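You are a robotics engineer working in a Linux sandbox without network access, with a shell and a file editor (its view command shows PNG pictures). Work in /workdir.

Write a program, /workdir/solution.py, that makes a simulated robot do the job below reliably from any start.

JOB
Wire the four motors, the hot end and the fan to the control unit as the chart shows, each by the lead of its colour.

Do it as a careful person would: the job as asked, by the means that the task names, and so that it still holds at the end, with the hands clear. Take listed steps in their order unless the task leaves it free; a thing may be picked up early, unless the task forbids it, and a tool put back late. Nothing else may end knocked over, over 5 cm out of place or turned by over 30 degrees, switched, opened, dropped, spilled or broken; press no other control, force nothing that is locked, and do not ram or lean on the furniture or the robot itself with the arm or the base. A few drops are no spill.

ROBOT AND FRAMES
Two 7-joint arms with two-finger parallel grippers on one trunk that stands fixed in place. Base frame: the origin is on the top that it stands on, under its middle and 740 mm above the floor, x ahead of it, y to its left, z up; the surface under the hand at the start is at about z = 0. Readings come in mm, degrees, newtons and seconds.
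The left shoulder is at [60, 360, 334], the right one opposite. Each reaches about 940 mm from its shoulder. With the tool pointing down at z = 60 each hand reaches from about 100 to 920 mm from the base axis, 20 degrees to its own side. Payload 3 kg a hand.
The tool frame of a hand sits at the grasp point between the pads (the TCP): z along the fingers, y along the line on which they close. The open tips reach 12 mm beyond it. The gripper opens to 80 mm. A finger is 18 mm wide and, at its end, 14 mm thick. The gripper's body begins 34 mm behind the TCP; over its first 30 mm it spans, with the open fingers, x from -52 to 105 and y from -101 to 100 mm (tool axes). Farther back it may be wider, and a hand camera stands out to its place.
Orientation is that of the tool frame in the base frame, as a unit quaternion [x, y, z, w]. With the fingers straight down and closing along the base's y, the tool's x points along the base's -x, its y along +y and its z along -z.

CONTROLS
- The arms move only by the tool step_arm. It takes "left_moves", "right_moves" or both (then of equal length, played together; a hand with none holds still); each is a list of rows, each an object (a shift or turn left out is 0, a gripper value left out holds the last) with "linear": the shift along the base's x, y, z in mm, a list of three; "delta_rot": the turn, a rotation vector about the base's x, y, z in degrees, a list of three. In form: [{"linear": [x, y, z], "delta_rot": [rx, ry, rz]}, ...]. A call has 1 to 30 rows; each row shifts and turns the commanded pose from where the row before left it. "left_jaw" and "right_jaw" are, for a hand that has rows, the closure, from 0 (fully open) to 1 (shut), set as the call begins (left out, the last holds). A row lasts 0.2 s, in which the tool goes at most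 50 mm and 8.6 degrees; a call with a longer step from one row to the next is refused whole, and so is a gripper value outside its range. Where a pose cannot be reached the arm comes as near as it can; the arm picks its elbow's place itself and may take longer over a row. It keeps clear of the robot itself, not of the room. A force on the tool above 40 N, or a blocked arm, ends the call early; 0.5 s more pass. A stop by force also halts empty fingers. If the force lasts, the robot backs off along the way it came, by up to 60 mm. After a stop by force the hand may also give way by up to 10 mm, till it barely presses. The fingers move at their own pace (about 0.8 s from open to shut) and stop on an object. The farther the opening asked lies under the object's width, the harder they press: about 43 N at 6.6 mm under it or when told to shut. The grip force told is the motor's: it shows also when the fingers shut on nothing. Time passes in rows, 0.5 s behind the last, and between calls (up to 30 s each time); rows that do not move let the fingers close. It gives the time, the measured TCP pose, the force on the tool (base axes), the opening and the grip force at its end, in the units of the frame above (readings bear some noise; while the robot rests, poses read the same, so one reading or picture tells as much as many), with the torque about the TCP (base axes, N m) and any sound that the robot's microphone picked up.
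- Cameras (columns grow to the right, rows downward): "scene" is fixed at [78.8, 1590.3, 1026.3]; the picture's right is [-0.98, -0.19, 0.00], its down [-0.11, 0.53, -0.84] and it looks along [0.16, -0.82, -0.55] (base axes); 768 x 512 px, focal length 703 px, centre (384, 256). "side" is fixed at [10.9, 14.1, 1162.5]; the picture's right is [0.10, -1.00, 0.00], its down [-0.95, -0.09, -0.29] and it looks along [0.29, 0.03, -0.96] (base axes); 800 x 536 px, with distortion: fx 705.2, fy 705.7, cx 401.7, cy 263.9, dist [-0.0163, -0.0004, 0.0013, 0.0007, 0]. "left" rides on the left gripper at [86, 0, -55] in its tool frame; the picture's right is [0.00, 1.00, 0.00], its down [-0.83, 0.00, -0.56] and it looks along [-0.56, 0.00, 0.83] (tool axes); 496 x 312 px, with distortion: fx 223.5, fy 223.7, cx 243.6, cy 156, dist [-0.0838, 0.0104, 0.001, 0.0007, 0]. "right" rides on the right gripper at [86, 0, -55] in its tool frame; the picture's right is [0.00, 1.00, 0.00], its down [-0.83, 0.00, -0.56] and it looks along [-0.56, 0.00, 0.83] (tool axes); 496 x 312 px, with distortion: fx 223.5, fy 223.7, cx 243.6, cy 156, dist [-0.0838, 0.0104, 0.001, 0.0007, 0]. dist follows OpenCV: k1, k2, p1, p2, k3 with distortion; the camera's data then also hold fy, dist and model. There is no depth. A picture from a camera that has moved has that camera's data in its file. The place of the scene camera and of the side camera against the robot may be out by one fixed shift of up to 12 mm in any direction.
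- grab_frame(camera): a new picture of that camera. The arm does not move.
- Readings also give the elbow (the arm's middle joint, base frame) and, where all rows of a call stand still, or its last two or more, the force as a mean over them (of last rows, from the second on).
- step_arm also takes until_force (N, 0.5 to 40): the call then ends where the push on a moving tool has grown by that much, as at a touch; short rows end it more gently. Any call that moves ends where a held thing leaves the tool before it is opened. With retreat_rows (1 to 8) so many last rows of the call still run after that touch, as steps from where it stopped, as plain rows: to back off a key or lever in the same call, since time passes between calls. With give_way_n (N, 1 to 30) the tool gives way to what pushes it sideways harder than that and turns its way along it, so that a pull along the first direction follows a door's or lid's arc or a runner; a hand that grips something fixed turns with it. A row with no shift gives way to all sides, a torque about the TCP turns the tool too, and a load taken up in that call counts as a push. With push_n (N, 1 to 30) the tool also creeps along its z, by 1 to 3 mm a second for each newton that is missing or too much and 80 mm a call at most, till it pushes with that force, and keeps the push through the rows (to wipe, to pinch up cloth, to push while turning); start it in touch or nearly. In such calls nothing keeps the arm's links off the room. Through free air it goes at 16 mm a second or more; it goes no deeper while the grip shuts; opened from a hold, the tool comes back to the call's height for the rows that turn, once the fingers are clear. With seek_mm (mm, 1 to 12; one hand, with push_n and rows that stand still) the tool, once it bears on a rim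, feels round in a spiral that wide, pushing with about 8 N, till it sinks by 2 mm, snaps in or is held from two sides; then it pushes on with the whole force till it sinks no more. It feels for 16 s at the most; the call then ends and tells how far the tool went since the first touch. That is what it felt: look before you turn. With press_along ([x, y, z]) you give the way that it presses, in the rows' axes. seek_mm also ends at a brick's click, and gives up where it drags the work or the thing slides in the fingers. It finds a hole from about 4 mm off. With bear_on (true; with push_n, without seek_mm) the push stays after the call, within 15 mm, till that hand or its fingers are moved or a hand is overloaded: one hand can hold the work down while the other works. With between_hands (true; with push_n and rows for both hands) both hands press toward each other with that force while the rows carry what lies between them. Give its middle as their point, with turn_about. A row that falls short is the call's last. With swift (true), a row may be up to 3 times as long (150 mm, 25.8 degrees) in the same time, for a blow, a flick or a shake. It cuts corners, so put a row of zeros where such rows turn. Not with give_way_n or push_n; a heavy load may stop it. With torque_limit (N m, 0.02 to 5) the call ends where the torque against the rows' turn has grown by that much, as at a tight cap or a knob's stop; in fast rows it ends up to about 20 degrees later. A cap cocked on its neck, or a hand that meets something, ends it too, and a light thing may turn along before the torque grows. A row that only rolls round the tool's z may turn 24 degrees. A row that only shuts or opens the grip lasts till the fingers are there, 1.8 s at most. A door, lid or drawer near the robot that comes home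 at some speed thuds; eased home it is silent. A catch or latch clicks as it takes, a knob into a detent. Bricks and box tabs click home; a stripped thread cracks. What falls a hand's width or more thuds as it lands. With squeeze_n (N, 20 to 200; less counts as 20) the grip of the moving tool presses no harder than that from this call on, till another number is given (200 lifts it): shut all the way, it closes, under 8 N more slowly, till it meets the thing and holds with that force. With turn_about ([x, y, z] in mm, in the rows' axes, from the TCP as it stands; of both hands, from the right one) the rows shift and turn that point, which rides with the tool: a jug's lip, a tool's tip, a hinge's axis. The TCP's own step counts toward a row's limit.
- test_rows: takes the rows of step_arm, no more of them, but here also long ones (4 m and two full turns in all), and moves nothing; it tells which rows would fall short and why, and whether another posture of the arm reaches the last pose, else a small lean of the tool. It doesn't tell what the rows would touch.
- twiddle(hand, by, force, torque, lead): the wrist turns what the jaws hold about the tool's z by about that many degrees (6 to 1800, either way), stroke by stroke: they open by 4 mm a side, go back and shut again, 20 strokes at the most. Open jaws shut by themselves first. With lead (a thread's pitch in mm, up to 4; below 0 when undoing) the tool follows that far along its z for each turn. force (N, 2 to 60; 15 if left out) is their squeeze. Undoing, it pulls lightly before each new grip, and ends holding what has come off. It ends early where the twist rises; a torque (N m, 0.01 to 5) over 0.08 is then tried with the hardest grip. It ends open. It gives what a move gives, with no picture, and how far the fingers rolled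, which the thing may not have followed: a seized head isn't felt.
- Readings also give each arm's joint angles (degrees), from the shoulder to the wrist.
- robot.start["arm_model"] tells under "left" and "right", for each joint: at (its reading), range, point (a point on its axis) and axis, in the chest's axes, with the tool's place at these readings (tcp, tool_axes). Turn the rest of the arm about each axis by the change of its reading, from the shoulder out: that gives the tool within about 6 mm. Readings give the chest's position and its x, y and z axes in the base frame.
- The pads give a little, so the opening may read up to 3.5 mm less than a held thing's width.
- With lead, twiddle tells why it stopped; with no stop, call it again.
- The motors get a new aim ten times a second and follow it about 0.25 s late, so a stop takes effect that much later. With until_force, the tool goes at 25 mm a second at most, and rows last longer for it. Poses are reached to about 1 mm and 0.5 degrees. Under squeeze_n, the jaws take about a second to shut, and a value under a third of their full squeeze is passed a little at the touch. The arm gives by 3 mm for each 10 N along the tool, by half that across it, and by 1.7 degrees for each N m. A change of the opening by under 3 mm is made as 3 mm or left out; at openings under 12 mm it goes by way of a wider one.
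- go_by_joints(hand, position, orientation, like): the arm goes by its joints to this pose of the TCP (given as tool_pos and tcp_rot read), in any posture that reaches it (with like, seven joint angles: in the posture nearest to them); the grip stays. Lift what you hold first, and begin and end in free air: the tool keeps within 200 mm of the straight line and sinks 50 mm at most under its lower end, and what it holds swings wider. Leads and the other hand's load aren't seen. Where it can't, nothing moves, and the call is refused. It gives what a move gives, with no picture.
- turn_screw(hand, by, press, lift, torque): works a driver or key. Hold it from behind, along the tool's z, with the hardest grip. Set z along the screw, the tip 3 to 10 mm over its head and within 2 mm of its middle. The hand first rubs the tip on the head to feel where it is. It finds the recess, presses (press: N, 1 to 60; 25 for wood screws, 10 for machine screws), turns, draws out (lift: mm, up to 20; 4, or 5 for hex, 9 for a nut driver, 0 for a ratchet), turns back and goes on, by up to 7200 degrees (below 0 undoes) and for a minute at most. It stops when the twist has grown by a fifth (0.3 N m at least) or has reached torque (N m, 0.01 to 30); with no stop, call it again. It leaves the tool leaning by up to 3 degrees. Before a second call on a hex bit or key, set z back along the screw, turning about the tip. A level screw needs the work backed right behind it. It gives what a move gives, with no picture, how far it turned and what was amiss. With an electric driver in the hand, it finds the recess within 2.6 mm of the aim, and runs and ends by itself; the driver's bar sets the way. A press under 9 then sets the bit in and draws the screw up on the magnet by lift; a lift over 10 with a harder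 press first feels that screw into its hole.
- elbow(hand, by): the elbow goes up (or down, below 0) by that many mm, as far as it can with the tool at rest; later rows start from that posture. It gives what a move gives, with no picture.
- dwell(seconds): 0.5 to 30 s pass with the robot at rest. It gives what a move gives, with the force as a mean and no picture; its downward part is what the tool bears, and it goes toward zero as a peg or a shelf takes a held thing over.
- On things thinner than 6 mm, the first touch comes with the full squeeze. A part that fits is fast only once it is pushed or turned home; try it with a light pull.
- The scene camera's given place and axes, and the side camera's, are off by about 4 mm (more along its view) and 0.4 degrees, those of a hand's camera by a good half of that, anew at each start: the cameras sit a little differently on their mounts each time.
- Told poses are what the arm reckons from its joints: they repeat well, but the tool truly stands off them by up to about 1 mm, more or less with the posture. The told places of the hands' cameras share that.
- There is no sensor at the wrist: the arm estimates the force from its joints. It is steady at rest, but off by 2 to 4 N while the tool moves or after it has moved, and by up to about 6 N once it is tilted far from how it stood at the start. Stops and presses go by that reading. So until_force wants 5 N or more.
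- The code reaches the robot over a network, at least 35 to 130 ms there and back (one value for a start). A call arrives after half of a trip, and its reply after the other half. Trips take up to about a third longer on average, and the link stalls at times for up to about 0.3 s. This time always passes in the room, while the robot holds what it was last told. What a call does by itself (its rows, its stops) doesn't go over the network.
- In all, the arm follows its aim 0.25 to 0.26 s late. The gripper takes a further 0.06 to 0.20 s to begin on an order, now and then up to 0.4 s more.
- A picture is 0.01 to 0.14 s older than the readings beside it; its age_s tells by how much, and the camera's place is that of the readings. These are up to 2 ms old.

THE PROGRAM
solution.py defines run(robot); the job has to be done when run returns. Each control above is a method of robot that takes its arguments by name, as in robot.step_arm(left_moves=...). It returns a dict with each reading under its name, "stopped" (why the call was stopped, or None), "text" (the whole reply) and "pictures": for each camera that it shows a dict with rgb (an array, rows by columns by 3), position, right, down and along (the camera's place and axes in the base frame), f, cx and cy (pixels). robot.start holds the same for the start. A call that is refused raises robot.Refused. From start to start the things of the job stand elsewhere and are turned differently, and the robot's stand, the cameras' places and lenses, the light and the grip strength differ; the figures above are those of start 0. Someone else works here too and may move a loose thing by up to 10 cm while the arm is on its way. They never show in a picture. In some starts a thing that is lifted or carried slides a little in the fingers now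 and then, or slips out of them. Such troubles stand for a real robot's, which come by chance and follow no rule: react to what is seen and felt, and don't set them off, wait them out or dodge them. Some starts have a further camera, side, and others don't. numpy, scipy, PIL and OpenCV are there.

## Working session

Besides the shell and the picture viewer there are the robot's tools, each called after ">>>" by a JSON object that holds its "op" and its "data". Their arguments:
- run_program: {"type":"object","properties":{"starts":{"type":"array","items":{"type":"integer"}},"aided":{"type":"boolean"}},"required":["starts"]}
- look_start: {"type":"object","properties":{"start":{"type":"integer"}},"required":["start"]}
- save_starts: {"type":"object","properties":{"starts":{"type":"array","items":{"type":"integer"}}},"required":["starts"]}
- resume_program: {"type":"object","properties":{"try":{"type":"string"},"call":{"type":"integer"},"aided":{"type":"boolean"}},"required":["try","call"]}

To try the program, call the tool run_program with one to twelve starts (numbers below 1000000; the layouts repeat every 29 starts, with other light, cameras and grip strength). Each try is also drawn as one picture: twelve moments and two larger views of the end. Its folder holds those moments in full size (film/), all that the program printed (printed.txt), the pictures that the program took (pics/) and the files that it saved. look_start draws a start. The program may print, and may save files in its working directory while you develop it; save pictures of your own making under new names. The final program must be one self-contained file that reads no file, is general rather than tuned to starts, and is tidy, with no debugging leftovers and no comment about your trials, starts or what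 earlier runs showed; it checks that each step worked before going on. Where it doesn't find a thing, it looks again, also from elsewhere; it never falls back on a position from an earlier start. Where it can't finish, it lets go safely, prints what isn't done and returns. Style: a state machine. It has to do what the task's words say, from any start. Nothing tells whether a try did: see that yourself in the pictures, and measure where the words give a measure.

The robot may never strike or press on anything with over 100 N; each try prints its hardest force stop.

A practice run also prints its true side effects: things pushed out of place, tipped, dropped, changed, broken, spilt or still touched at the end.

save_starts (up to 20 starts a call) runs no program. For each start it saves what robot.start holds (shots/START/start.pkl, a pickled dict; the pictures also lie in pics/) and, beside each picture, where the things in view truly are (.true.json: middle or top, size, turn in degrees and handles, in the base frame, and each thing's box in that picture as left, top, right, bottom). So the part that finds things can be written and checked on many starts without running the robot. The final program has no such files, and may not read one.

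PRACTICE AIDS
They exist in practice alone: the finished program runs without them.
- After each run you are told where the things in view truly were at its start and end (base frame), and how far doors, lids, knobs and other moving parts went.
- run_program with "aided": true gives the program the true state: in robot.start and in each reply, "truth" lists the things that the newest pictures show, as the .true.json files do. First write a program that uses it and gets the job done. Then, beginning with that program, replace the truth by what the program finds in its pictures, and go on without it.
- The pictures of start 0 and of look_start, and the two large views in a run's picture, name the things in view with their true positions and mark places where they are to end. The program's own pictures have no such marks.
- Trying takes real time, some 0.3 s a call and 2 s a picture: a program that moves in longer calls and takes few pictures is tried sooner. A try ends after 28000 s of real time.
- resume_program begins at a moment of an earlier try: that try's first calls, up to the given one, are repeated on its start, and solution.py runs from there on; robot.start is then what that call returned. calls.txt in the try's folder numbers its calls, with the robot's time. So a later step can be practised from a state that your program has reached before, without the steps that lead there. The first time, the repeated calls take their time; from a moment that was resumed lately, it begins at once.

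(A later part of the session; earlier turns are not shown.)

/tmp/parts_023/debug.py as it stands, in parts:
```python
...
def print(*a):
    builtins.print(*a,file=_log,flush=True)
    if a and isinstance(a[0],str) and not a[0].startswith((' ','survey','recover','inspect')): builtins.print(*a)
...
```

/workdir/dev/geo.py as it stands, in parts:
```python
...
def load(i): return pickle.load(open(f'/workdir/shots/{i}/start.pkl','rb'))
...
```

```bash
cd /workdir && cat dev/parts/36_survey.py dev/parts/40_plan.py
```

```text
class Survey:
    """The leads as overview pictures show them: cables as points, loose plugs, seated plugs."""

    def __init__(self, views, rig, seated):
        self.views, self.rig = views, rig
        xs, ys = np.arange(-390, 160, 2.0), np.arange(-610, 611, 2.0)
        local = lattice(xs, ys, [3]).reshape(len(xs), len(ys), 3)
        grid = rig.world(local)
        ranges = np.array([np.where(view.shows(grid), np.linalg.norm(grid - view.origin, axis=2), np.inf)
                           for view in views])
        table = np.isfinite(ranges.min(0)) & ((local[..., 0] < -4) | (abs(local[..., 1]) > rig.HALF_LENGTH + 10))
        tints = np.array([np.choose(ranges.argmin(0), [view.sample(view.tints[colour], grid) for view in views])
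                          for colour in COLOURS])
        self.cables, self.breaks, self.obstacles = {}, {}, {}
        for colour, tint in zip(COLOURS, tints):
            pieces, _ = ndimage.label(table & (tint > 0.1) & (tint == tints.max(0)), np.ones((3, 3)))
            lengths = np.array([0] + [2 * np.hypot(*pieces[box].shape) for box in ndimage.find_objects(pieces)])
            cable = lengths[pieces] > 14
            eyes = np.array([view.origin for view in views])[ranges.argmin(0)[cable]]
            self.cables[colour] = self.raised(grid[cable], eyes, [end for end in ENDS if (colour, end) in seated], colour)
            self.breaks[colour] = max((lengths > 32).sum() - 1, 0)      # where other leads lie over it
        sightings = distinct([plug for view in views
                              for plug in spot_plugs(view, (rig.origin[0] - 130, view.origin[1]), (250, 400))
                              if plug.match > 0.17 and not self.is_at_socket(view, plug)])
        self.plugs = {colour: [plug for plug in sightings if plug.colour == colour][:3] for colour in COLOURS}

    def raised(self, points, eyes, ends, colour):
        """A cable's points, slid up along their lines of sight where it rises to a socket."""
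        for end in ends:
            distance = np.linalg.norm((points - self.rig.seat(colour, end))[:, :2], axis=1)
            z = np.maximum(np.interp(distance, [45, 130], [SOCKET_Z, 0]), points[:, 2])
            points = eyes + (points - eyes) * ((eyes[:, 2] - z) / (eyes[:, 2] - points[:, 2]))[:, None]
        return points

    def is_at_socket(self, view, plug):
        """Is this sighting a plug in one of its sockets, mistaken for one on the table?"""
        raised = view.origin + (plug.p - view.origin) * (view.origin[2] - SOCKET_Z) / (view.origin[2] - PLUG_Z)
        return abs(unwrap(plug.yaw - self.rig.yaw)) < 40 and any(
            span(raised, self.rig.seat(plug.colour, end)) < 14 for end in ENDS)

    def shows_empty(self, colour, end):
        """Is the place in front of this socket in view, without the band of its plug?"""
        shifts = lattice(np.arange(-4, 5), np.arange(-4, 5), [0])[:, None]
        band = self.rig.seat(colour, end) + (shifts + lattice([-6.4], [-5, 0, 5], [PLUG_Z])) @ self.rig.axes.T
        return max((view.sample(view.bands[colour], band).min(1).max()
                    for view in self.views if view.shows(band).all()), default=1) < 0.16

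    def stations(self, colour, start, distances):
        """Follow a cable from start. Gives (distance, the place there as a plug that points onward)."""
        points = np.vstack([start, self.cables[colour]])
        tree = cKDTree(points[:, :2])
        along = dijkstra(tree.sparse_distance_matrix(tree, 22), indices=0)
        for distance in distances:
            near, far = (points[abs(along - distance - offset) < 4] for offset in (-8, 8))
            if len(near) and len(far):
                near, far = near.mean(0), far.mean(0)
                yield distance, Plug(colour, (near + far) / 2, bearing(far - near), 1)

    def room(self, points, colour, cables=COLOURS):
        """The distance, up to 60, from the points to the other leads' plugs and to these of their cables."""
        if (colour, cables) not in self.obstacles:
            things = [np.full((1, 3), 1e4)]
            for other in COLOURS:
                if other != colour:
                    things += [plug.p + PLUG_OUTLINE @ turn(plug.yaw).T for plug in self.plugs[other]]
                    things += [self.cables[other]] * (other in cables)
            self.obstacles[colour, cables] = cKDTree(np.vstack(things)[:, :2])
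        return min(60.0, self.obstacles[colour, cables].query(np.reshape(points, (-1, 3))[:, :2])[0].min())


# --------------------------------------------------------------------------- planning

# A grip: how far behind and above the plug's middle the tool is, how far it is tilted, and the
# jaws' opening on the way down.
Grip = namedtuple('Grip', 'back above tilt opening', defaults=(26,))
# A task. 'wire': carry the plug along path and plug it in at end. 'pull': pinch the lead at the
# place given as plug and put it down at the end of path. 'sweep': push the cable along path.
# 'press': press the plug at end home.
Task = namedtuple('Task', 'kind arm colour end path plug grip', defaults=(None,) * 4)

LEAD_LENGTH = 370               # along the cable, between the middles of its plugs
LEAD_SPAN = 335                 # the plugs of a lead can lie this far apart with some slack
HANG_Z = 450                    # with one plug this high, the other hangs clear of everything
SWEEP_Z = 14.0                  # the tool's height with the finger tips just off the table
STAND_OFF = 24                  # how far before its seat a plug is lined up


def cheapest(option):
    """The key to sort options by; each begins with its cost."""
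    return option[0]


def least_tilt(colour, end):
    """The hot end and the fan stand so high that the hand has to lean back from them."""
    return 12.0 if end == 'device' and CHART[colour].tongue < 12 else 0.0


def approach(arm, plug, grip):
    """The poses on the way down to a plug: two to look from, one just above it, the grasp."""
    yaw = unwrap(plug.yaw, arm.easy_yaw(plug.p))
    grasp = Pose(plug.p - grip.back * ahead(yaw) + grip.above * UP, yaw, grip.tilt + np.clip(plug.pitch, -6, 6))
    return [arm.outward(grasp.shifted(110 * UP), 45), arm.outward(grasp.shifted(38 * UP), 18),
            grasp.shifted(12 * UP), grasp]


def in_hand(plug, grip):
    """The plug's pose in the hand's upright frame when it is held with this grip."""
    return Plug(plug.colour, turn(0, -grip.tilt) @ [grip.back, 0, -grip.above], 0.0, 1.0, -grip.tilt)


def docking(arm, held, end):
    """The poses that bring a held plug over its socket, before it and home."""
    rig = arm.rig
    tilt = np.clip(-held.pitch, least_tilt(held.colour, end), 21)
    tongue = held.p + turn(0, held.pitch) @ [TONGUE, 0, 0]
    home = Pose(rig.seat(held.colour, end) + TONGUE * ahead(rig.yaw) - turn(rig.yaw, tilt) @ tongue, rig.yaw, tilt)
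    before = home.shifted(-STAND_OFF * ahead(rig.yaw))
    return [before.shifted(55 * UP), before, home]


class Planner:
    """Chooses the next task from a survey. Every move is tried on the arm's model first."""

    def __init__(self, survey, arms, seated, tried, moved):
        self.survey, self.rig, self.arms = survey, survey.rig, arms
        self.seated, self.tried, self.moved = seated, tried, moved

    def open_ends(self, colour):
        return [end for end in ENDS if (colour, end) not in self.seated]

    def anchors(self, colour):
        """The seats in which this lead is plugged in."""
        return [self.rig.seat(colour, end) for end in ENDS if (colour, end) in self.seated]

    def next_task(self):
        options = [option for colour in COLOURS for option in self.options(colour)]
        options = [(cost + 250 * len({other.colour for _, other in options if self.buries(task, other)}), task)
                   for cost, task in options]
        print('  options', [(round(c), t.colour, t.arm.name[0], t.end or t.kind) for c, t in sorted(options, key=lambda o: o[0])])  #DBG
        for c, t in sorted(options, key=lambda o: o[0])[:1]: print('  plan', t.arm.name, t.colour, t.end or t.kind, round(c), t.plug and (t.plug.p[:2].round(), t.plug.yaw), t.grip)  #DBG
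        return min(options, key=cheapest)[1] if options else None

    def options(self, colour):
        """What can be done for a lead, as (cost, task). A lead that is begun comes first. Then
        come those near the rig that have to be moved, before any wiring lies over them, and
        then the others, the nearest to the rig first."""
        ends, cable = self.open_ends(colour), self.survey.cables[colour]
        if not ends or not len(cable):
            return
        plugs = sorted(self.survey.plugs[colour], key=lambda plug: self.setbacks(colour, plug.p) / 1500 - plug.match)
        plugs, begun = plugs[:len(ends)], len(ends) == 1
        depth = -self.rig.local(cable)[:, 0].mean()
        base = -1000 if begun else 0.3 * depth + 20 * min(self.survey.breaks[colour], 2) + self.landings(colour)[0][0]
        takers = sorted(((self.crowding(plug) + self.setbacks(colour, plug.p) + 70 * (name != CHART[colour].hand), arm, plug)
                         for name, arm in self.arms.items() for plug in plugs), key=cheapest)
        plan = self.wire_second if begun else self.wire_first
        planned = ((trouble, plan(arm, plug, grip)) for trouble, arm, plug in takers for grip in self.grips(plug, ends[0]))
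        trouble, wiring = next((entry for entry in planned if entry[1]), (0, None))
        if wiring:
            yield base + trouble, wiring
            if trouble < 210:
                return
        elif not begun and depth < 150:
            base -= 700
        for cost, task in filter(None, [self.pull(colour, plugs), self.sweep(colour, plugs)]):
            yield base + cost + 200 * self.moved.count(colour), task

    # ---- what is in the way

    def buries(self, task, other):
        """Would the lead that this task begins come to lie round the plug that the other needs?"""
        if task.end != 'device' or other.plug is None or other.colour == task.colour:
            return False
        wire, (x, y, _) = CHART[task.colour], self.rig.local(other.plug.p)
        width = abs(wire.device - wire.unit)
        return x > 0.25 * width - 245 and abs(y - (wire.device + wire.unit) / 2) < width / 2 + 30

    def is_trapped(self, colour):
        """Does a lead that is plugged in lie across this one?"""
        fixed = tuple(other for other in COLOURS if self.anchors(other))
        return self.survey.room(self.survey.cables[colour], colour, cables=fixed) < 10

    def is_pinned(self, plug):
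        """Does another lead lie across the plug or its tongue?"""
        return self.survey.room(plug.p + lattice(np.arange(-8, 21, 4), [-3, 3], [0]) @ turn(plug.yaw).T, plug.colour) < 4

    def setbacks(self, colour, place):
        """A cost for trying again what has been tried at this place."""
        return 110 * sum(other == colour and span(place, p) < 25 for other, p in self.tried)

    def finger_room(self, plug, cables=COLOURS, opening=26):
        """How far the open fingers would stay from the other leads at this plug."""
        prints = lattice([-13, -4, 5], np.outer([-1, 1], np.linspace(6, opening / 2 + 14, 4)).ravel(), [0])
        return self.survey.room(plug.p + prints @ turn(plug.yaw).T, plug.colour, cables)

    def crowding(self, plug):
        """A cost for other plugs or cables under the fingers, and for a cable across the plug."""
        return 400 * (self.finger_room(plug, cables=()) < 3) + 120 * self.is_pinned(plug) + 25 * (self.finger_room(plug) < 5)

    def grips(self, plug, end):
        """The grips to try, the last one for a plug close to the rig. A tilted hand takes a plug
        by its rear, and any hand takes it higher up where a cable lies beside it."""
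        above = 11.5 if self.finger_room(plug) < 5 else 10.3
        return [Grip(9, above, 9) if least_tilt(plug.colour, end) else Grip(2, above, 0), Grip(8, above, 15)]

    def clutter(self, plug):
        """A cost for the plugs and cables near a place where this plug would come to lie."""
        body = plug.p + lattice([-15, 0, 15], [-8, 8], [0]) @ turn(plug.yaw).T
        return (3 * max(45 - self.survey.room(body, plug.colour, cables=()), 0)
                + 1.5 * max(30 - self.survey.room(body, plug.colour), 0))

    def slack(self, colour, place):
        """How far a plug there would be inside the area where its own hand can take it, up to 30."""
        return min(span(place, self.arms[CHART[colour].hand].shoulder) - 300,
                   -110 - self.rig.local(place)[0], place[0] - 190, 30)

    # ---- tasks

    @staticmethod
    def feasible(arm, down, onward=(), margin=4.0):
        """Can the arm get to the first pose of down, go down, and go on from there?"""
        joints = arm.entry(down)
        return arm.can_glide(joints, [*down, *onward], margin) and arm.route((arm.pose, arm.joints), (down[0], joints))

    def landings(self, colour):
        """Places (cost, plug) for a lead's free plug while the other is at its device, the best
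        first. A lead that has to bend on leaving the socket does not reach so far."""
        socket, side = at_height(self.rig.seat(colour, 'device'), PLUG_Z), SIDES[CHART[colour].hand]
        found = []
        for angle in range(110, 181, 3):
            yaw = self.rig.yaw - side * angle
            plug = Plug(colour, socket + np.interp(angle, [110, 160], [295, LEAD_SPAN]) * ahead(yaw), yaw, 1)
            found.append((2 * (30 - self.slack(colour, plug.p)) + self.clutter(plug) + 0.1 * (angle - 110), plug))
        return sorted(found, key=cheapest)

    def wire_first(self, arm, plug, grip):
        """Peel the lead off the table until it hangs, then lay it out towards its device."""
        down, dock = approach(arm, plug, grip), docking(arm, in_hand(plug, grip), 'device')
        if not self.feasible(arm, down):
            return None
        middle = self.survey.cables[plug.colour].mean(0)
        for _, landing in self.landings(plug.colour)[:6]:
            yaw = unwrap(landing.yaw + 180)
            lay = [Pose(at_height(landing.p + forward * ahead(yaw), z), yaw)
                   for forward, z in [(70, HANG_Z), (90, 340), (180, 270), (270, 160)]]
            top = Pose(at_height([max(middle[0], 320), middle[1]], HANG_Z), down[0].yaw + 0.3 * (yaw - down[0].yaw))
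            path = [arm.eased(pose) for pose in [arm.outward(top, radius=430)] + lay]
            if self.feasible(arm, down, down[2::-2] + path + dock):
                return Task('wire', arm, plug.colour, 'device', path, plug, grip)
        return None

    def winding(self, plug):
        """The plug's yaw, counted so that turning it to 0 leaves no twist in a begun lead."""
        ends = self.open_ends(plug.colour)
        return unwrap(plug.yaw, 90 * SIDES[CHART[plug.colour].hand] * (('device' in ends) - ('unit' in ends)))

    def wire_second(self, arm, plug, grip):
        """Bring the free plug of a begun lead round to its socket."""
        end, = self.open_ends(plug.colour)
        down, dock = approach(arm, plug, grip), docking(arm, in_hand(plug, grip), end)
        if abs(down[0].yaw - self.winding(plug)) > 1:
            return None
        path = [arm.outward(down[0].toward(dock[0].shifted(-50 * ahead(self.rig.yaw)), 0.6))]
        if self.feasible(arm, down, down[2::-2] + path + dock):
            return Task('wire', arm, plug.colour, end, path, plug, grip)
        return None

    def resting_path(self, arm, joints, held, start, winding):
        """A way from start to a free place on the table where the lead's own hand can take
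        the held plug again. Turning the hand by -winding points the plug at the rig."""
        colour, own, anchors = held.colour, self.arms[CHART[held.colour].hand], self.anchors(held.colour)
        found = []
        for x, y, yaw in lattice([-70, -100, -135, -170, -205], np.arange(-320, 321, 40), np.arange(-135, 136, 45)):
            plug, heading = Plug(colour, self.rig.world([x, y, PLUG_Z]), yaw, 1), start.yaw + yaw - winding
            rest = Pose(plug.p - turn(heading, start.tilt) @ held.p, heading, start.tilt)
            slack = min(span(plug.p, own.shoulder) - 320, 25)
            if slack > 0 and all(span(rest.p, anchor) + abs(held.p[0]) < LEAD_SPAN - 10 for anchor in anchors):
                cost = 0.15 * span(rest.p, start.p) + 0.1 * abs(yaw - winding) + 30 * (x > -130) - slack
                found.append((cost + self.clutter(plug) + self.setbacks(colour, plug.p), plug, rest))
        for _, plug, rest in sorted(found, key=cheapest)[:80]:
            over = rest._replace(p=at_height((rest.p + plug.p) / 2, rest.p[2] + 110))
            path = [arm.outward(over), rest.shifted(30 * UP), rest]
            again = approach(own, plug, self.grips(plug, self.open_ends(colour)[0])[0])
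            untwisted = not anchors or abs(again[0].yaw - self.winding(plug)) + abs(plug.yaw - self.winding(plug)) < 1
            if untwisted and arm.can_glide(joints, [start] + path) and own.can_glide(own.entry(again), again, margin=10):
                return path
        return None

    def holds(self, colour, plugs):
        """Where a lead could be pinched: (how far behind a free plug, the place as a plug that
        points that way, the grip). A cable is pinched only where no other one lies near it."""
        places = [(along, place._replace(yaw=place.yaw + 180))
                  for plug in plugs for along, place in self.survey.stations(colour, plug.p, range(35, 130, 15))]
        places += [(LEAD_LENGTH - along, place)
                   for seat in self.anchors(colour) for along, place in self.survey.stations(colour, seat, range(230, 330, 15))]
        return ([(0, plug, Grip(0, 10.5, 0)) for plug in plugs if self.crowding(plug) < 100]
                + [(behind, place, Grip(0, 10.5, 0, 16)) for behind, place in places
                   if place.p[2] < PLUG_Z and self.finger_room(place, opening=16) > 3])

    def pull(self, colour, plugs):
        """Pinch the lead, from either side, and bring its plug to where it can be wired. Gives (cost, task)."""
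        pinches = [(150 + 0.4 * behind + 10 * (sense < 0) + 30 * (arm.name != CHART[colour].hand)
                    + self.setbacks(colour, place.p) - min(self.finger_room(place, opening=grip.opening), 15),
                    arm, sense, behind, place, grip)
                   for behind, place, grip in self.holds(colour, plugs) for arm in self.arms.values() for sense in (1, -1)]
        for cost, arm, sense, behind, place, grip in sorted(pinches, key=cheapest):
            hold = place._replace(yaw=place.yaw + 90 - 90 * sense)
            down, held = approach(arm, hold, grip), Plug(colour, np.array([sense * behind, 0, -grip.above]), 0, 1)
            path = self.feasible(arm, down) and self.resting_path(arm, arm.entry(down), held, down[0], self.winding(place))
            if path:
                return cost, Task('pull', arm, colour, None, path, hold, grip)
        return None

    def strokes(self, colour, plugs):
        """Strokes (cost, from, to) across a cable that would draw a plug to the open table.
        They keep off the leads that are plugged in, and off this one where it rises to a socket."""
        fixed = [np.full((1, 3), 1e4)]
        for other, cable in self.survey.cables.items():
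            if self.anchors(other):
                fixed.append(cable[cable[:, 2] > PLUG_Z] if other == colour else cable)
        fixed = cKDTree(np.vstack(fixed)[:, :2])
        everything = cKDTree(np.vstack(list(self.survey.cables.values()))[:, :2])
        for point in self.survey.cables[colour][::7]:
            plug = min((plug.p for plug in plugs), key=lambda p: span(p, point), default=point)
            behind = span(point, plug)
            for sense, gap in lattice([-1, 1], [9, 12, 17, 24, 40]):
                way = sense * ahead(self.rig.yaw)
                start = at_height(point - gap * way, SWEEP_Z)
                prints = start + lattice([-9, -2, 5], [-14, -7, 0, 7, 14], [0]) @ turn(bearing(way)).T
                room = everything.query(prints[:, :2])[0].min()
                if room < 1.5 or self.survey.room(prints, None, cables=()) < 3:
                    continue
                cost = 0.3 * abs(behind - 80) + 40 * (behind < 35) - 6 * min(room, 9) + 0.2 * gap + self.setbacks(colour, start)
                for length in (35, 55, 80, 110, 140):
                    line = np.linspace(start, start + (gap + length - 10) * way, 15)
                    if fixed.query(line[:, :2])[0].min() < 28:
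                        break
                    drawn = plug + np.clip(1.05 - behind / 400, 0.3, 1) * length * way
                    dragged = 15 * (self.survey.room(line, colour) < 14) + 40 * (self.survey.room(line, colour, cables=()) < 30)
                    yield cost + dragged - 1.5 * self.slack(colour, drawn) + 0.1 * length, start, line[-1]

    def sweep(self, colour, plugs):
        """Push the cable, and with it a plug that no hand can take, with shut fingers. Gives (cost, task)."""
        strokes = [(cost + 30 * (arm.name != CHART[colour].hand), arm, start, end)
                   for cost, start, end in self.strokes(colour, plugs) for arm in self.arms.values()
                   if all(295 < span(p, arm.shoulder) < 790 for p in (start, end))]
        for _, arm, start, end in sorted(strokes, key=cheapest):
            for yaw, tilt, margin in [(0, 0, 4), (0, 13, 4), (0, 21, 2), (-90 * arm.side, 0, 4)]:
                low = Pose(start + 0.14 * tilt * UP, self.rig.yaw + yaw, tilt)
                stop = Pose(end, low.yaw)
                down = [arm.outward(low.shifted(110 * UP), 45), low.shifted(22 * UP), low]
                if arm.fits(low, margin) and arm.fits(stop, 4) and self.feasible(arm, down, [stop, stop.shifted(25 * UP)], margin):
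                    return 330, Task('sweep', arm, colour, None, down + [stop])
        return None
```

```bash
cd /workdir && cat dev/parts/50_job.py dev/parts/debug.py
```

```text
# --------------------------------------------------------------------------- the state machine

class Wiring:
    """Each state is a method that does one step, checks it and returns the next state."""

    OPEN = 26                   # the jaws' opening for letting go on the table
    MOST_TASKS = 40
    MOST_SETBACKS = 15

    def __init__(self, robot):
        self.arms = {name: Arm(robot, name) for name in SIDES}
        self.rig = self.planner = self.task = self.held = None
        self.seated = set()     # (colour, end) of the plugs that are home
        self.pressed = set()    # those that looked doubtful and have been tried by touch
        self.tried = []         # (colour, place) of what did not get a plug home
        self.moved = []         # the colours that have been swept or shifted, once for each time
        self.tasks = self.setbacks = self.blank_looks = 0

    def run(self):
        state = self.find_rig
        while state:
            try:
                log(self, state.__name__)  #DBG
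                state = state()
            except Setback as setback:
                print(f'Setback: {setback}')
                self.setbacks += 1
                state = self.recover if state != self.recover and self.setbacks < self.MOST_SETBACKS else self.finish

    # ---- poses

    def lookout(self, arm, x=-36, y=290):
        """Where a hand sees its half of the table from straight above."""
        return Pose(self.rig.world([x, arm.side * y, 330]), self.rig.yaw, -34)

    def aside(self, arm):
        """Where a hand waits while the other one works."""
        return Pose(self.rig.world([0, arm.side * 460, 380]), self.rig.yaw, 0)

    def other(self, arm):
        return next(other for other in self.arms.values() if other is not arm)

    def innermost_first(self):
        """The arms, the one first that has to leave the middle before the other can move."""
        return sorted(self.arms.values(), key=lambda arm: arm.side * self.rig.local(arm.pose.p)[1])

    def withdraw(self, arm):
        """Lift the hand into free air: straight up or, if it is hemmed in, towards the middle."""
        pose = arm.pose
        if pose.p[2] < 140:
            try:
                arm.glide(pose.shifted(25 * UP), arm.outward(pose._replace(p=at_height(pose.p, 160))))
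            except Setback:
                arm.glide(arm.outward(arm.pose.toward(pose._replace(p=np.array([350, 0, 250])), 0.5)))

    def view_sockets(self, arm, ys):
        """Close views of the sockets from these places along the rig."""
        poses = [Pose(arm.rig.world([-20, y, 100]), arm.rig.yaw) for y in ys]
        arm.travel(poses[0].shifted(50 * UP))
        views = []
        for pose in poses:
            arm.glide(pose)
            views.append(arm.look('rig'))
        arm.glide(poses[-1].shifted(50 * UP))
        return views

    # ---- states: getting to know the place

    def find_rig(self):
        """Look for the control unit until two pictures agree on it."""
        sightings, shots = [], {name: [] for name in SIDES}
        for arm in self.arms.values():
            arm.grip(80)
            arm.glide(arm.pose._replace(p=at_height(arm.pose.p, max(arm.pose.p[2], 370))))
        for x, y in [(500, 250), (500, 140), (440, 200), (560, 200), (500, 340)]:
            for arm in self.arms.values():
                arm.travel(Pose(np.array([x, arm.side * y, 340.0]), 0, -34))
                view = arm.look('first')
                shots[arm.name].append((view, arm.pose.p, arm.axes))
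                sightings.append(spot_unit(view))
            support, rig = max(((sum(m for m, r in sightings if m > 0.6 and span(r.origin, rig.origin) < 15), rig)
                                for _, rig in sightings), key=lambda entry: entry[0])
            print('  unit', [(round(m, 2), r.origin.round()) for m, r in sightings])  #DBG
            if len(sightings) > 2 and support > 1.2:
                self.rig = rig
                for arm in self.arms.values():
                    arm.rig, arm.mount = rig, arm.mount + fit_mount(shots[arm.name])
                return self.measure_rig
        print('The control unit was not found.')
        return self.finish

    def measure_rig(self):
        """Each hand finds the sockets with its own camera, so that its small errors cancel."""
        for arm in self.arms.values():
            arm.travel(self.lookout(arm))
        for arm in self.arms.values():
            match, rig = fit_rig(self.view_sockets(arm, [arm.side * 40, arm.side * 230]), arm.rig)
            print('  rig', arm.name, round(match, 2), rig.origin.round(1), round(rig.yaw, 2), arm.mount.round(1))  #DBG
            if match < 0.3:
                self.rig = None
                raise Setback('the sockets are not where the control unit seemed to be')
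            arm.rig = self.rig = rig
            arm.travel(self.lookout(arm))
        for arm in self.arms.values():
            other = self.other(arm)
            arm.neighbour = other.balls(other.posture(self.aside(other)))
        return self.survey

    def survey(self):
        """Look at the whole table and choose what to do next; if nothing, look from elsewhere."""
        self.task = None
        x, y = [(-36, 290), (60, 380), (-36, 190), (-90, 340)][self.blank_looks]
        for arm in self.innermost_first():
            if np.linalg.norm(arm.pose.p - self.lookout(arm, x, y).p) > 5:
                arm.travel(self.lookout(arm, x, y))
        survey = Survey([arm.look('survey') for arm in self.arms.values()], self.rig, self.seated)
        for colour, end in sorted(self.seated - self.pressed):
            if not self.blank_looks and survey.shows_empty(colour, end):
                return self.doubt(colour, end)
        if len(self.seated) == len(COLOURS) * len(ENDS):
            return self.inspect
        self.planner = Planner(survey, self.arms, self.seated, self.tried, self.moved)
        self.task = self.planner.next_task()
        if self.task is None:
            self.blank_looks += 1
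            return self.survey if self.blank_looks < 4 else self.finish
        self.blank_looks, self.tasks = 0, self.tasks + 1
        return self.make_room if self.tasks <= self.MOST_TASKS else self.finish

    # ---- states: handling a lead

    def make_room(self):
        other = self.other(self.task.arm)
        other.travel(self.aside(other))
        return {'wire': self.pick, 'pull': self.pull, 'sweep': self.sweep, 'press': self.press}[self.task.kind]

    def sweep(self):
        """Set the shut fingers down beside the cable and draw them over the table."""
        arm, (high, above, low, stop) = self.task.arm, self.task.path
        self.tried.append((self.task.colour, low.p))
        self.moved.append(self.task.colour)
        print('  sweep', low.p, round(low.yaw), low.tilt, stop.p)  #DBG
        arm.grip(0)
        arm.travel(high, above, low)
        arm.glide(above)
        if arm.glide(low, stride=3, until_force=8):
            raise Setback('the fingers came down on something')
        caught = arm.glide(stop, stride=10, until_force=9)
        show(arm, 'swept')  #DBG
        arm.glide(arm.pose.shifted((25 if caught else 6) * ahead(bearing(low.p - stop.p))))
        self.withdraw(arm)
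        return self.survey

    def pull(self):
        """Centre the jaws on the lead, pinch it and lay it down elsewhere; if it is caught, lay it back."""
        _, arm, colour, _, path, hold, grip = self.task
        self.tried.append((colour, hold.p))
        self.moved.append(colour)
        arm.grip(grip.opening)
        arm.travel(*approach(arm, hold, grip))
        hold = spot_cable(arm.look('cable'), hold)
        if hold is None:
            raise Setback(f'the {colour} lead is no longer where it lay')
        high, low, above, grasp = self.way_down(hold)
        arm.glide(high, low, above)
        arm.glide(grasp, stride=3, until_force=9)
        show(arm, f'pinch {(hold.p - self.task.plug.p).round(1)} to {path[-1].p.round()} {round(path[-1].yaw)}')  #DBG
        if arm.grip(0) < 2:
            raise Setback(f'the jaws missed the {colour} lead')
        show(arm, 'pinched')  #DBG
        caught = arm.glide(above, high, *path[:-1], until_force=10)
        show(arm, f'pulled {caught}')  #DBG
        self.put_down([above, grasp] if caught else path[-2:])
        return self.survey

    def pick(self):
        """Find the plug again from close by, twice on the way down, and grip it."""
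        _, arm, colour, _, _, plug, grip = self.task
        self.tried.append((colour, plug.p))
        arm.grip(grip.opening)
        arm.travel(*approach(arm, plug, grip))
        views = [arm.look('high')]
        sightings = [seen for seen in spot_plugs(views[0], plug.p[:2], (25, 25), [colour])
                     if abs(unwrap(seen.yaw - plug.yaw)) < 40]
        if not sightings:
            raise Setback(f'the {colour} plug is no longer where it lay')
        plug = fit_plug(views, sightings[0])
        down = self.way_down(plug)
        arm.glide(*down[:2])
        views.append(arm.look('low'))
        plug = fit_plug(views, plug)
        print('  plug', plug.p.round(1), np.round([plug.yaw, plug.pitch, plug.roll]), round(plug.match, 2))  #DBG
        if plug.match < self.least_match():
            raise Setback(f'the {colour} plug does not show clearly')
        above, grasp = self.way_down(plug)[2:]
        arm.glide(above)
        if arm.glide(grasp, stride=3, until_force=9) and arm.pose.p[2] > grasp.p[2] + 2.5:
            raise Setback(f'the fingers came down on something at the {colour} plug')
        width = arm.grip(0)
        show(arm, f'grasp {arm.joints.round()} {arm.posture(grasp)}')  #DBG
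        if 9 < width < 12.5:
            return self.topple
        if not 13.5 < width < 17:
            raise Setback(f'the jaws stopped at {width} mm, not at the width of the {colour} plug')
        frame = arm.axes * [-1, 1, -1]
        self.held = Plug(colour, (plug.p - arm.pose.p) @ frame * [1, 0, 1], 0, 1, plug.pitch - arm.pose.tilt)
        retreat = grasp.shifted(2 * UP - 18 * ahead(grasp.yaw))
        if self.planner.is_pinned(plug) and arm.can_glide(arm.joints, [grasp, retreat, retreat.shifted(12 * UP)], margin=2):
            arm.glide(retreat, retreat.shifted(12 * UP), stride=8)
            above = retreat.shifted(15 * UP)
        self.lift(above, down[0])
        self.check_held()
        return self.carry

    def topple(self):
        """The plug stands on its edge: push it over with a finger, to each side in turn."""
        arm = self.task.arm
        side = (-1) ** self.attempts()
        arm.grip(46)
        start = arm.pose._replace(p=at_height(arm.pose.p, 24))
        end = start.shifted(34 * side * ahead(start.yaw + 90))
        if not arm.can_glide(arm.joints, [start, end], margin=2):
            raise Setback(f'the {self.task.colour} plug stands on its edge')
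        arm.glide(start, end, stride=6, until_force=9)
        self.withdraw(arm)
        return self.survey

    def lift(self, *poses):
        """Raise the held plug; slowly, if its lead has to be drawn from under one that is wired."""
        if self.task.arm.glide(*poses, until_force=10 if self.planner.is_trapped(self.task.colour) else None):
            raise Setback(f'the {self.task.colour} lead is caught, or has slipped')

    def attempts(self):
        return sum(colour == self.task.colour for colour, _ in self.tried)

    def least_match(self):
        """How well a plug has to show to be trusted: less well, the more often it was tried."""
        return max(0.47 - 0.06 * self.attempts(), 0.2)

    def way_down(self, plug):
        """The approach to the plug, askew if the hand only fits so: the jaws will turn the plug."""
        arm = self.task.arm
        for slant in (0, 4, -4, 8, -8, 12, -12):
            down = approach(arm, plug._replace(yaw=plug.yaw + slant), self.task.grip)
            if arm.can_glide(arm.joints, down, margin=2):
                return down
            print('   why', slant, why(arm, down, 2, arm.joints))  #DBG
        raise Setback(f'the hand does not fit at the {plug.colour} plug')

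    def check_held(self):
        """See and feel that the plug is still between the pads, and how it sits there."""
        arm = self.task.arm
        held = fit_held(arm.look('held'), self.held, arm.pose.p, arm.axes * [-1, 1, -1])
        print('  held', held.p.round(1), (held.p - self.held.p).round(1), np.round([held.yaw, held.pitch], 1), round(held.match, 2), arm.read('width'), arm.read('ft_force'))  #DBG
        if arm.read('width') < 13.5 or held.match < self.least_match():
            raise Setback(f'the {held.colour} plug has slipped in the fingers')
        self.held = held

    def carry(self):
        arm, path = self.task.arm, self.task.path
        if path[0].p[2] == HANG_Z:
            self.lift(path[0])
            arm.glide(path[1])
            arm.call('dwell', seconds=1.5)
            path = path[2:]
        arm.glide(*path, *docking(arm, self.held, self.task.end)[:2], stride=30)
        return self.plug_in

    def plug_in(self):
        """Line the plug up with its socket, feel for the hole and push until it snaps home."""
        arm, colour, end = self.task.arm, self.task.colour, self.task.end
        way = ahead(arm.rig.yaw)
        for rise in (0, 2.5, -2.5):
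            self.check_held()
            _, before, home = (pose.shifted(rise * UP) for pose in docking(arm, self.held, end))
            if abs(self.held.pitch + home.tilt) > 14 or not arm.fits(home, 1):
                raise Setback(f'the {colour} plug sits askew in the fingers')
            arm.glide(before, home.shifted(-11 * way))
            arm.glide(home.shifted(5 * way), stride=1.0, until_force=28)
            show(arm, f'push {(arm.pose.p - home.p).round(1)}')  #DBG
            if not arm.heard('snap'):
                arm.play(arm.STILL * 3, push_n=30, seek_mm=4, press_along=way.tolist())
                show(arm, f'seek {(arm.pose.p - home.p).round(1)} ' + str(arm.reading.get(f'the {arm.name} tool went since the first touch')))  #DBG
            if arm.heard('snap'):
                return self.let_go
            arm.glide(arm.pose.shifted(-STAND_OFF * way), stride=10)
        raise Setback(f'the {colour} plug did not go into the {end}')

    def let_go(self):
        """Open the jaws no wider than the neighbouring plugs allow, and leave upwards."""
        arm = self.task.arm
        self.seated.add((self.task.colour, self.task.end))
        self.pressed.clear()
        self.tried = [attempt for attempt in self.tried if attempt[0] != self.task.colour]
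        self.moved = [colour for colour in self.moved if colour != self.task.colour]
        self.held = None
        arm.grip(20)
        show(arm, 'open')  #DBG
        self.withdraw(arm)
        return self.survey

    def put_down(self, path):
        arm = self.task.arm
        arm.glide(*path[:-1])
        arm.glide(path[-1], stride=4, until_force=7)
        self.held = None
        arm.grip(self.OPEN)
        self.withdraw(arm)

    # ---- states: the end, and setbacks

    def inspect(self):
        """Look closely at every plug in its socket."""
        for arm in self.arms.values():
            self.other(arm).travel(self.aside(self.other(arm)))
            views = self.view_sockets(arm, [arm.side * y for y in (48, 190, 290)])
            for colour, end in sorted(self.seated - self.pressed):
                if CHART[colour].hand == arm.name:
                    seat = arm.rig.seat(colour, end)
                    plug = fit_seated(min(views, key=lambda view: span(view.origin, seat)), colour, seat, arm.rig.yaw)
                    print('  seated', colour, end, (plug.p - seat).round(1), round(plug.match, 2))  #DBG
                    if plug.match < 0.35 or span(plug.p, seat) > 3.2:
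                        return self.doubt(colour, end)
            arm.travel(self.lookout(arm))
        return self.finish

    def doubt(self, colour, end):
        self.pressed.add((colour, end))
        self.task = Task('press', self.arms[CHART[colour].hand], colour, end)
        return self.make_room

    def press(self):
        """With the fingers astride the cable, push on the back of a plug that does not look home."""
        _, arm, colour, end = self.task[:4]
        way = ahead(arm.rig.yaw)
        home = Pose(arm.rig.seat(colour, end) - 22 * way + 8 * UP, arm.rig.yaw)
        behind = home.shifted(-9 * way)
        arm.grip(12)
        arm.travel(behind.shifted(110 * UP), behind)
        arm.glide(behind.shifted(18 * UP))
        if not arm.glide(behind, stride=3, until_force=9):
            felt = arm.glide(home.shifted(9 * way), stride=1.0, until_force=26)
            show(arm, f'press {colour} {end} {felt} {(arm.pose.p - home.p).round(1)}')  #DBG
            if not felt:
                print(f'The {colour} lead has come off the {end}.')
                self.seated.remove((colour, end))
            arm.glide(arm.pose.shifted(-4 * way))
        self.withdraw(arm)
        return self.survey

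    def recover(self):
        """Lay down what the hand still holds, get it into free air and start afresh."""
        if self.rig is None:
            return self.find_rig
        if self.task:
            arm, held = self.task.arm, self.held
            self.held = None
            if held and arm.read('width') > 5:
                self.withdraw(arm)
                path = self.planner.resting_path(arm, arm.joints, held, arm.pose, arm.pose.yaw)
                if path:
                    self.put_down(path)
            arm.grip(self.OPEN)
        for arm in self.arms.values():
            self.withdraw(arm)
        return self.survey

    def finish(self):
        """Leave the hands open and clear, and tell what is not done."""
        for arm in self.arms.values():
            try:
                arm.grip(self.OPEN)
                self.withdraw(arm)
                if self.rig:
                    arm.travel(self.aside(arm))
            except Setback as setback:
                print(f'Setback: {setback}')
        missing = [f'{colour} lead at the {CHART[colour].name if end == "device" else "control unit"}'
                   for colour in COLOURS for end in ENDS if (colour, end) not in self.seated]
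        print('Not done: ' + ', '.join(missing) if missing else 'All six leads are wired.')
        return None


def run(robot):
    Wiring(robot).run()


import pickle, time
_n=[0]; _t0=time.time()
np.set_printoptions(precision=1,suppress=True,linewidth=220,legacy='1.25')
def dump(arm, r, tag):
    d={'pic':r['pictures'][arm.name],'truth':r.get('truth'),'hand':arm.name,'tag':tag,'mount':arm.mount,'rig':arm.rig and (*arm.rig.origin[:2],arm.rig.yaw),
       'state':{k:v for k,v in arm.reading.items() if k not in('pictures','truth','arm_model')}}
    pickle.dump(d,open(f'd{_n[0]:03d}_{tag}.pkl','wb')); _n[0]+=1
def show(arm,tag):
    l=arm.reading; p=arm.pose
    print('   ',tag,p.p,round(p.yaw,1),round(p.tilt,1),'F',arm.read('ft_force'),'w',arm.read('width'),(l['stopped'] or '')[:50],l.get('heard',''))
def log(job,name):
    if name in('survey','recover','finish','inspect'): print(name,'t',max(a.reading['time_s'] for a in job.arms.values()),'real',round(time.time()-_t0),'d',_n[0],'seated',len(job.seated))
import builtins
_log=open('log.txt','w')
def print(*a):
    builtins.print(*a,file=_log,flush=True)
    if a and isinstance(a[0],str) and not a[0].startswith((' ','survey','recover','inspect')): builtins.print(*a)
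def why(self,poses,margin=4.0,j=None):
    j=self.posture(poses[0]) if j is None else j; last=j
    if j is None: return ('start',poses[0])
    for pose in [poses[0]]+self.steps(poses[0],poses[1:],45):
        j=self.follow(j,pose)
        if j is None: return ('ik',pose.p.round(),round(pose.yaw),round(pose.tilt),round(span(pose.p,self.shoulder)),last.round())
        if not self.is_free(j,margin):
            nb=self.neighbour; self.neighbour=np.zeros((0,4)); k=self.is_free(j,margin); self.neighbour=nb
            return ('other arm' if k else 'hit',self.rig.local(pose.p).round(),round(pose.yaw),round(pose.tilt),self.rig.local(self.chain(j)[2][3]).round(),j.round())
        last=j
```

```bash
cd /workdir && ls shots | head -40 | tr '\n' ' '; echo; ls runs | tr '\n' ' '; echo; cat dev/lg.sh; cat dev/mkexp.py; cat dev/parts/exp_common.py; python - <<'E'
import json,glob
f=glob.glob('shots/23/pics/*side*.true.json') or glob.glob('shots/23/pics/*.true.json')
print(f)
d=json.load(open(f[0]))
for t in (d if isinstance(d,list) else d['things']):
    if 'yellow' in str(t): print(t)
E
```

```text
0 1 10 11 12 13 14 15 16 17 18 19 2 20 21 22 23 24 25 26 27 28 3 4 5 6 7 8 9 
002_start1 004_start0 005_start0 006_start0 007_start0 008_start0 009_start0 010_start0 011_start1 011_start10 011_start17 011_start20 011_start22 011_start23 011_start27 011_start28 011_start3 011_start4 011_start6 011_start9 012_start4 013_start4 014_start1 015_start1 016_start1 017_start1 018_start1 019_start0 019_start1 020_start0 020_start27 020_start9 021_start0 022_start0 023_start121 023_start31 023_start61 023_start91 024_start10 024_start121 024_start23 024_start31 025_start23 026_start23 027_start23 028_start23 029_start23 030_start23 
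#!/bin/bash
# compact log: lg.sh RUN_startS [grep pattern]
sed 's/Pose(p=array//g; s/array//g; s/stopped in row [0-9]* ([a-z]* hand): //; s/Grip(back=//; s/above=//; s/tilt=//g' /workdir/runs/$1/log.txt | grep -v '^    open\|grasp \[' | grep "${2:-.}" | cut -c1-${3:-150}
# mkexp.py RUN START bodyfile -> dev/exp_resume.py ; body runs with job, L, R, robot, snap
import sys,textwrap; sys.path.insert(0,'dev')
from data import *
run,s=sys.argv[1],int(sys.argv[2]); D=list(data(run,'survey',s))[:2]
st=pickle.load(open(f'shots/{s%29}/start.pkl','rb'))
cal={d['hand']:([float(x) for x in d['rig']],d['mount'].tolist()) for d in D}
open('dev/exp_resume.py','w').write(f'''
def run(robot):
    robot.start.setdefault('arm_model',{st['arm_model']!r})
    job=Wiring(robot); ALL={{(c,e) for c in COLOURS for e in ENDS}}; L,R=job.arms.values()
    for n,(r,m) in {cal!r}.items(): job.arms[n].rig=job.rig=Rig(*r); job.arms[n].mount=np.array(m)
    for a in job.arms.values(): o=job.other(a); a.neighbour=o.balls(o.posture(job.aside(o)))
    def snap(arm,tag,colour=None):
        r=robot.grab_frame(camera=arm.name); dump(arm,r,tag); show(arm,tag)
        t=r.get('truth'); t=t['things'] if isinstance(t,dict) else t
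        print('      ',[(x['centre'],x.get('yaw'),x.get('foot_top_z')) for x in t or [] if x['name']==f'{{colour}} plug'])
'''+textwrap.indent(open(sys.argv[3]).read(),'    '))

import pickle, time
_n=[0]
def snap(arm, tag, cam=None, extra=None):
    cam=cam or arm.name
    r=arm.robot.grab_frame(camera=cam)
    d={'pic':r['pictures'][cam],'truth':r.get('truth'),'hand':arm.name,'tag':tag,'extra':extra,
       'state':{k:v for k,v in arm.reading.items() if k not in('pictures','truth','arm_model')}}
    pickle.dump(d,open(f'd{_n[0]:03d}_{tag}.pkl','wb')); _n[0]+=1
    return d
def things(d):
    t=d['truth']; return t['things'] if isinstance(t,dict) else t
def show(arm,tag):
    l=arm.reading; p=arm.pose
    print(tag,l['time_s'],arm.name,p.p,round(p.yaw,1),round(p.tilt,1),'F',arm.read('ft_force'),'w',arm.read('width'),arm.joints,(l['stopped'] or '')[:60],l.get('heard',''))
['shots/23/pics/000_side.true.json']
{'name': 'yellow lead', 'centre': [292.0, -188.0, 4.0], 'corners': [[329.0, -28.0, 6.0], [252.0, -347.0, 6.0], [252.0, -347.0, 6.0], [329.0, -28.0, 6.0]], 'top_z': 6.0, 'box': [412, 287, 570, 304]}
{'name': 'yellow plug', 'centre': [248.0, -365.0, 6.0], 'size': [16.0, 11.0, 40.0], 'yaw': 167.0, 'tilt': 90, 'foot_top_z': [0.0, 11.0], 'box': [569, 293, 590, 302]}
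{'name': 'yellow plug', 'centre': [333.0, -10.0, 6.0], 'size': [16.0, 11.0, 40.0], 'yaw': -12.0, 'tilt': 90, 'foot_top_z': [0.0, 11.0], 'box': [392, 290, 412, 299]}
```

```bash
cd /workdir && grep -n " w 10\.\| w 9\.\| w 11\." runs/0[01]*_start*/log.txt runs/02[0-4]*_start*/log.txt | cut -c1-170; echo; grep -n "plan\|Setback" runs/024_start23/log.txt | cut -c1-170
```

```text
runs/020_start0/log.txt:160:    grasp [ 66.  27.   2. 139.   1.  16.  26.] [ 66.9  26.9   1.3 138.8   1.5  16.2  26.1] [235.4  79.6  16.7] 40.5 -2.2 F [0.8, -0.9, 0.3] w 
runs/021_start0/log.txt:6:    grasp [ 68.  26.   1. 139.   5.  18.  26.] [ 66.   26.5   2.2 138.5   2.9  18.3  28.1] [231.7  77.6  19.1] 36.9 -3.7 F [0.1, -0.4, 0.7] w 10
runs/021_start0/log.txt:11:    grasp [ 64.  26.   3. 139.   5.  19.  29.] [ 62.8  26.    3.3 139.1   4.7  19.5  29.2] [243.1  64.3  19.8] 32.2 -5.1 F [0.9, -0.7, 0.2] w 9
runs/021_start0/log.txt:16:    grasp [ 66.  27.   2. 137.   5.  22.  19.] [ 65.6  26.9   2.3 137.    3.7  21.6  19.9] [234.1  76.1  17.9] 44.0 -6.3 F [1.5, -1.2, -0.5] w 
runs/021_start0/log.txt:21:    grasp [ 62.  26.   3. 139.   5.  21.  26.] [ 62.4  26.1   3.2 138.8   4.7  20.4  25.7] [246.7  62.4  18.6] 34.8 -6.1 F [1.0, 0.0, 0.9] w 10
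runs/023_start61/log.txt:83:    press red unit False [8.7 0.4 0.6] [441.3  20.3  45.6] 0.1 0.2 F [-0.7, -0.6, -0.1] w 11.7  
runs/024_start10/log.txt:49:    grasp [ 32.  20.  13. 160.  24.  -3. -70.] [ 31.2  19.5  11.  161.1  11.   -3.1 -59.5] [326.4 120.5  17.4] -90.2 4.5 F [-1.1, -0.9, 3.2] w
runs/024_start10/log.txt:97:    grasp [ 31.  20.   8. 159.   4.  -2. -48.] [ 31.6  20.    8.2 159.2   7.4  -1.8 -50.3] [344.8 122.1  18.8] -81.9 3.8 F [-0.6, -1.3, 4.5] w
runs/024_start10/log.txt:102:    grasp [ 33.  20.  12. 160.  22.  -3. -67.] [ 32.2  19.4   9.9 161.1   9.9  -2.8 -57.3] [327.5 121.8  17.9] -89.0 4.1 F [-0.3, -2.0, 2.7] 
runs/024_start121/log.txt:59:    press green device True [ 1.6  0.4 -2.5] [433.1 250.7  42.5] -0.2 -0.9 F [-20.5, -1.8, 2.3] w 11.7  
runs/024_start23/log.txt:92:    grasp [ 55.  19.  -1. 158.   2.   3. -76.] [ 54.1  18.7  -1.  158.4  -1.    3.  -74.7] [281.6 -64.7  21. ] 128.3 -0.3 F [0.3, -1.2, 0.2] w
runs/024_start23/log.txt:97:    grasp [ 57.  20.  -4. 155.  -3.   6. -64.] [ 56.1  19.5  -3.3 155.2  -2.5   5.9 -64.8] [295.4 -52.6  21.5] 120.4 -1.8 F [0.2, -1.2, -0.3] 
runs/024_start23/log.txt:108:    grasp [ 53.  19.  -7. 157. -44.   5. -57.] [ 70.2  18.8 -17.3 159.6 -13.5   2.1 -79.5] [283.2 -74.7  20.9] 146.9 -6.0 F [0.5, -0.5, 0.6] 
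runs/024_start23/log.txt:113:    grasp [ 53.  18.  -8. 158. -53.   4. -51.] [ 71.   18.3 -19.  161.5 -23.3   0.4 -73.1] [267.1 -82.2  20.8] 149.4 -6.1 F [0.2, -1.6, 0.4] 

7:  plan left blue pull -444 (array([475., 357.]), 260.0) Grip(back=0, above=10.5, tilt=0, opening=26)
13:  plan right purple device 88 (array([ 358., -473.]), -90.0) Grip(back=9, above=10.3, tilt=9, opening=26)
22:Setback: the hand does not fit at the purple plug
26:  plan left red device 45 (array([281., 245.]), 110.0) Grip(back=8, above=10.3, tilt=15, opening=26)
36:  plan left red unit -1000 (array([ 205., -114.]), -110.0) Grip(back=2, above=10.3, tilt=0, opening=26)
45:  plan right purple device 82 (array([ 356., -107.]), 90.0) Grip(back=9, above=10.3, tilt=9, opening=26)
54:  plan right purple unit -1000 (array([256.,  34.]), 90.0) Grip(back=2, above=10.3, tilt=0, opening=26)
63:  plan right orange device 116 (array([261., -43.]), 100.0) Grip(back=9, above=10.3, tilt=9, opening=26)
72:  plan right orange unit -1000 (array([ 318., -104.]), 70.0) Grip(back=2, above=10.3, tilt=0, opening=26)
81:  plan right yellow device 216 (array([316.,  46.]), 120.0) Grip(back=2, above=11.5, tilt=0, opening=26)
90:  plan right yellow unit -975 (array([279., -69.]), 140.0) Grip(back=2, above=11.5, tilt=0, opening=26)
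95:  plan right yellow unit -865 (array([292., -57.]), 130.0) Grip(back=2, above=11.5, tilt=0, opening=26)
100:  plan right yellow pull -848 (array([307., -88.]), 128.3094084362329) Grip(back=0, above=10.5, tilt=0, opening=16)
106:  plan right yellow unit -890 (array([276., -77.]), 150.0) Grip(back=2, above=10.3, tilt=0, opening=26)
111:  plan right yellow unit -780 (array([262., -84.]), 150.0) Grip(back=2, above=10.3, tilt=0, opening=26)
116:  plan right yellow pull -621 (array([ 331., -101.]), 143.06936750071378) Grip(back=0, above=10.5, tilt=0, opening=16)
124:  plan left green device 88 (array([207.,  16.]), -110.0) Grip(back=2, above=10.3, tilt=0, opening=26)
135:  plan left green unit -975 (array([283., -46.]), -110.0) Grip(back=2, above=11.5, tilt=0, opening=26)
146:  plan left blue device 61 (array([232., 175.]), 120.0) Grip(back=8, above=10.3, tilt=15, opening=26)
156:  plan left blue unit -1000 (array([289., -62.]), -80.0) Grip(back=2, above=10.3, tilt=0, opening=26)
```

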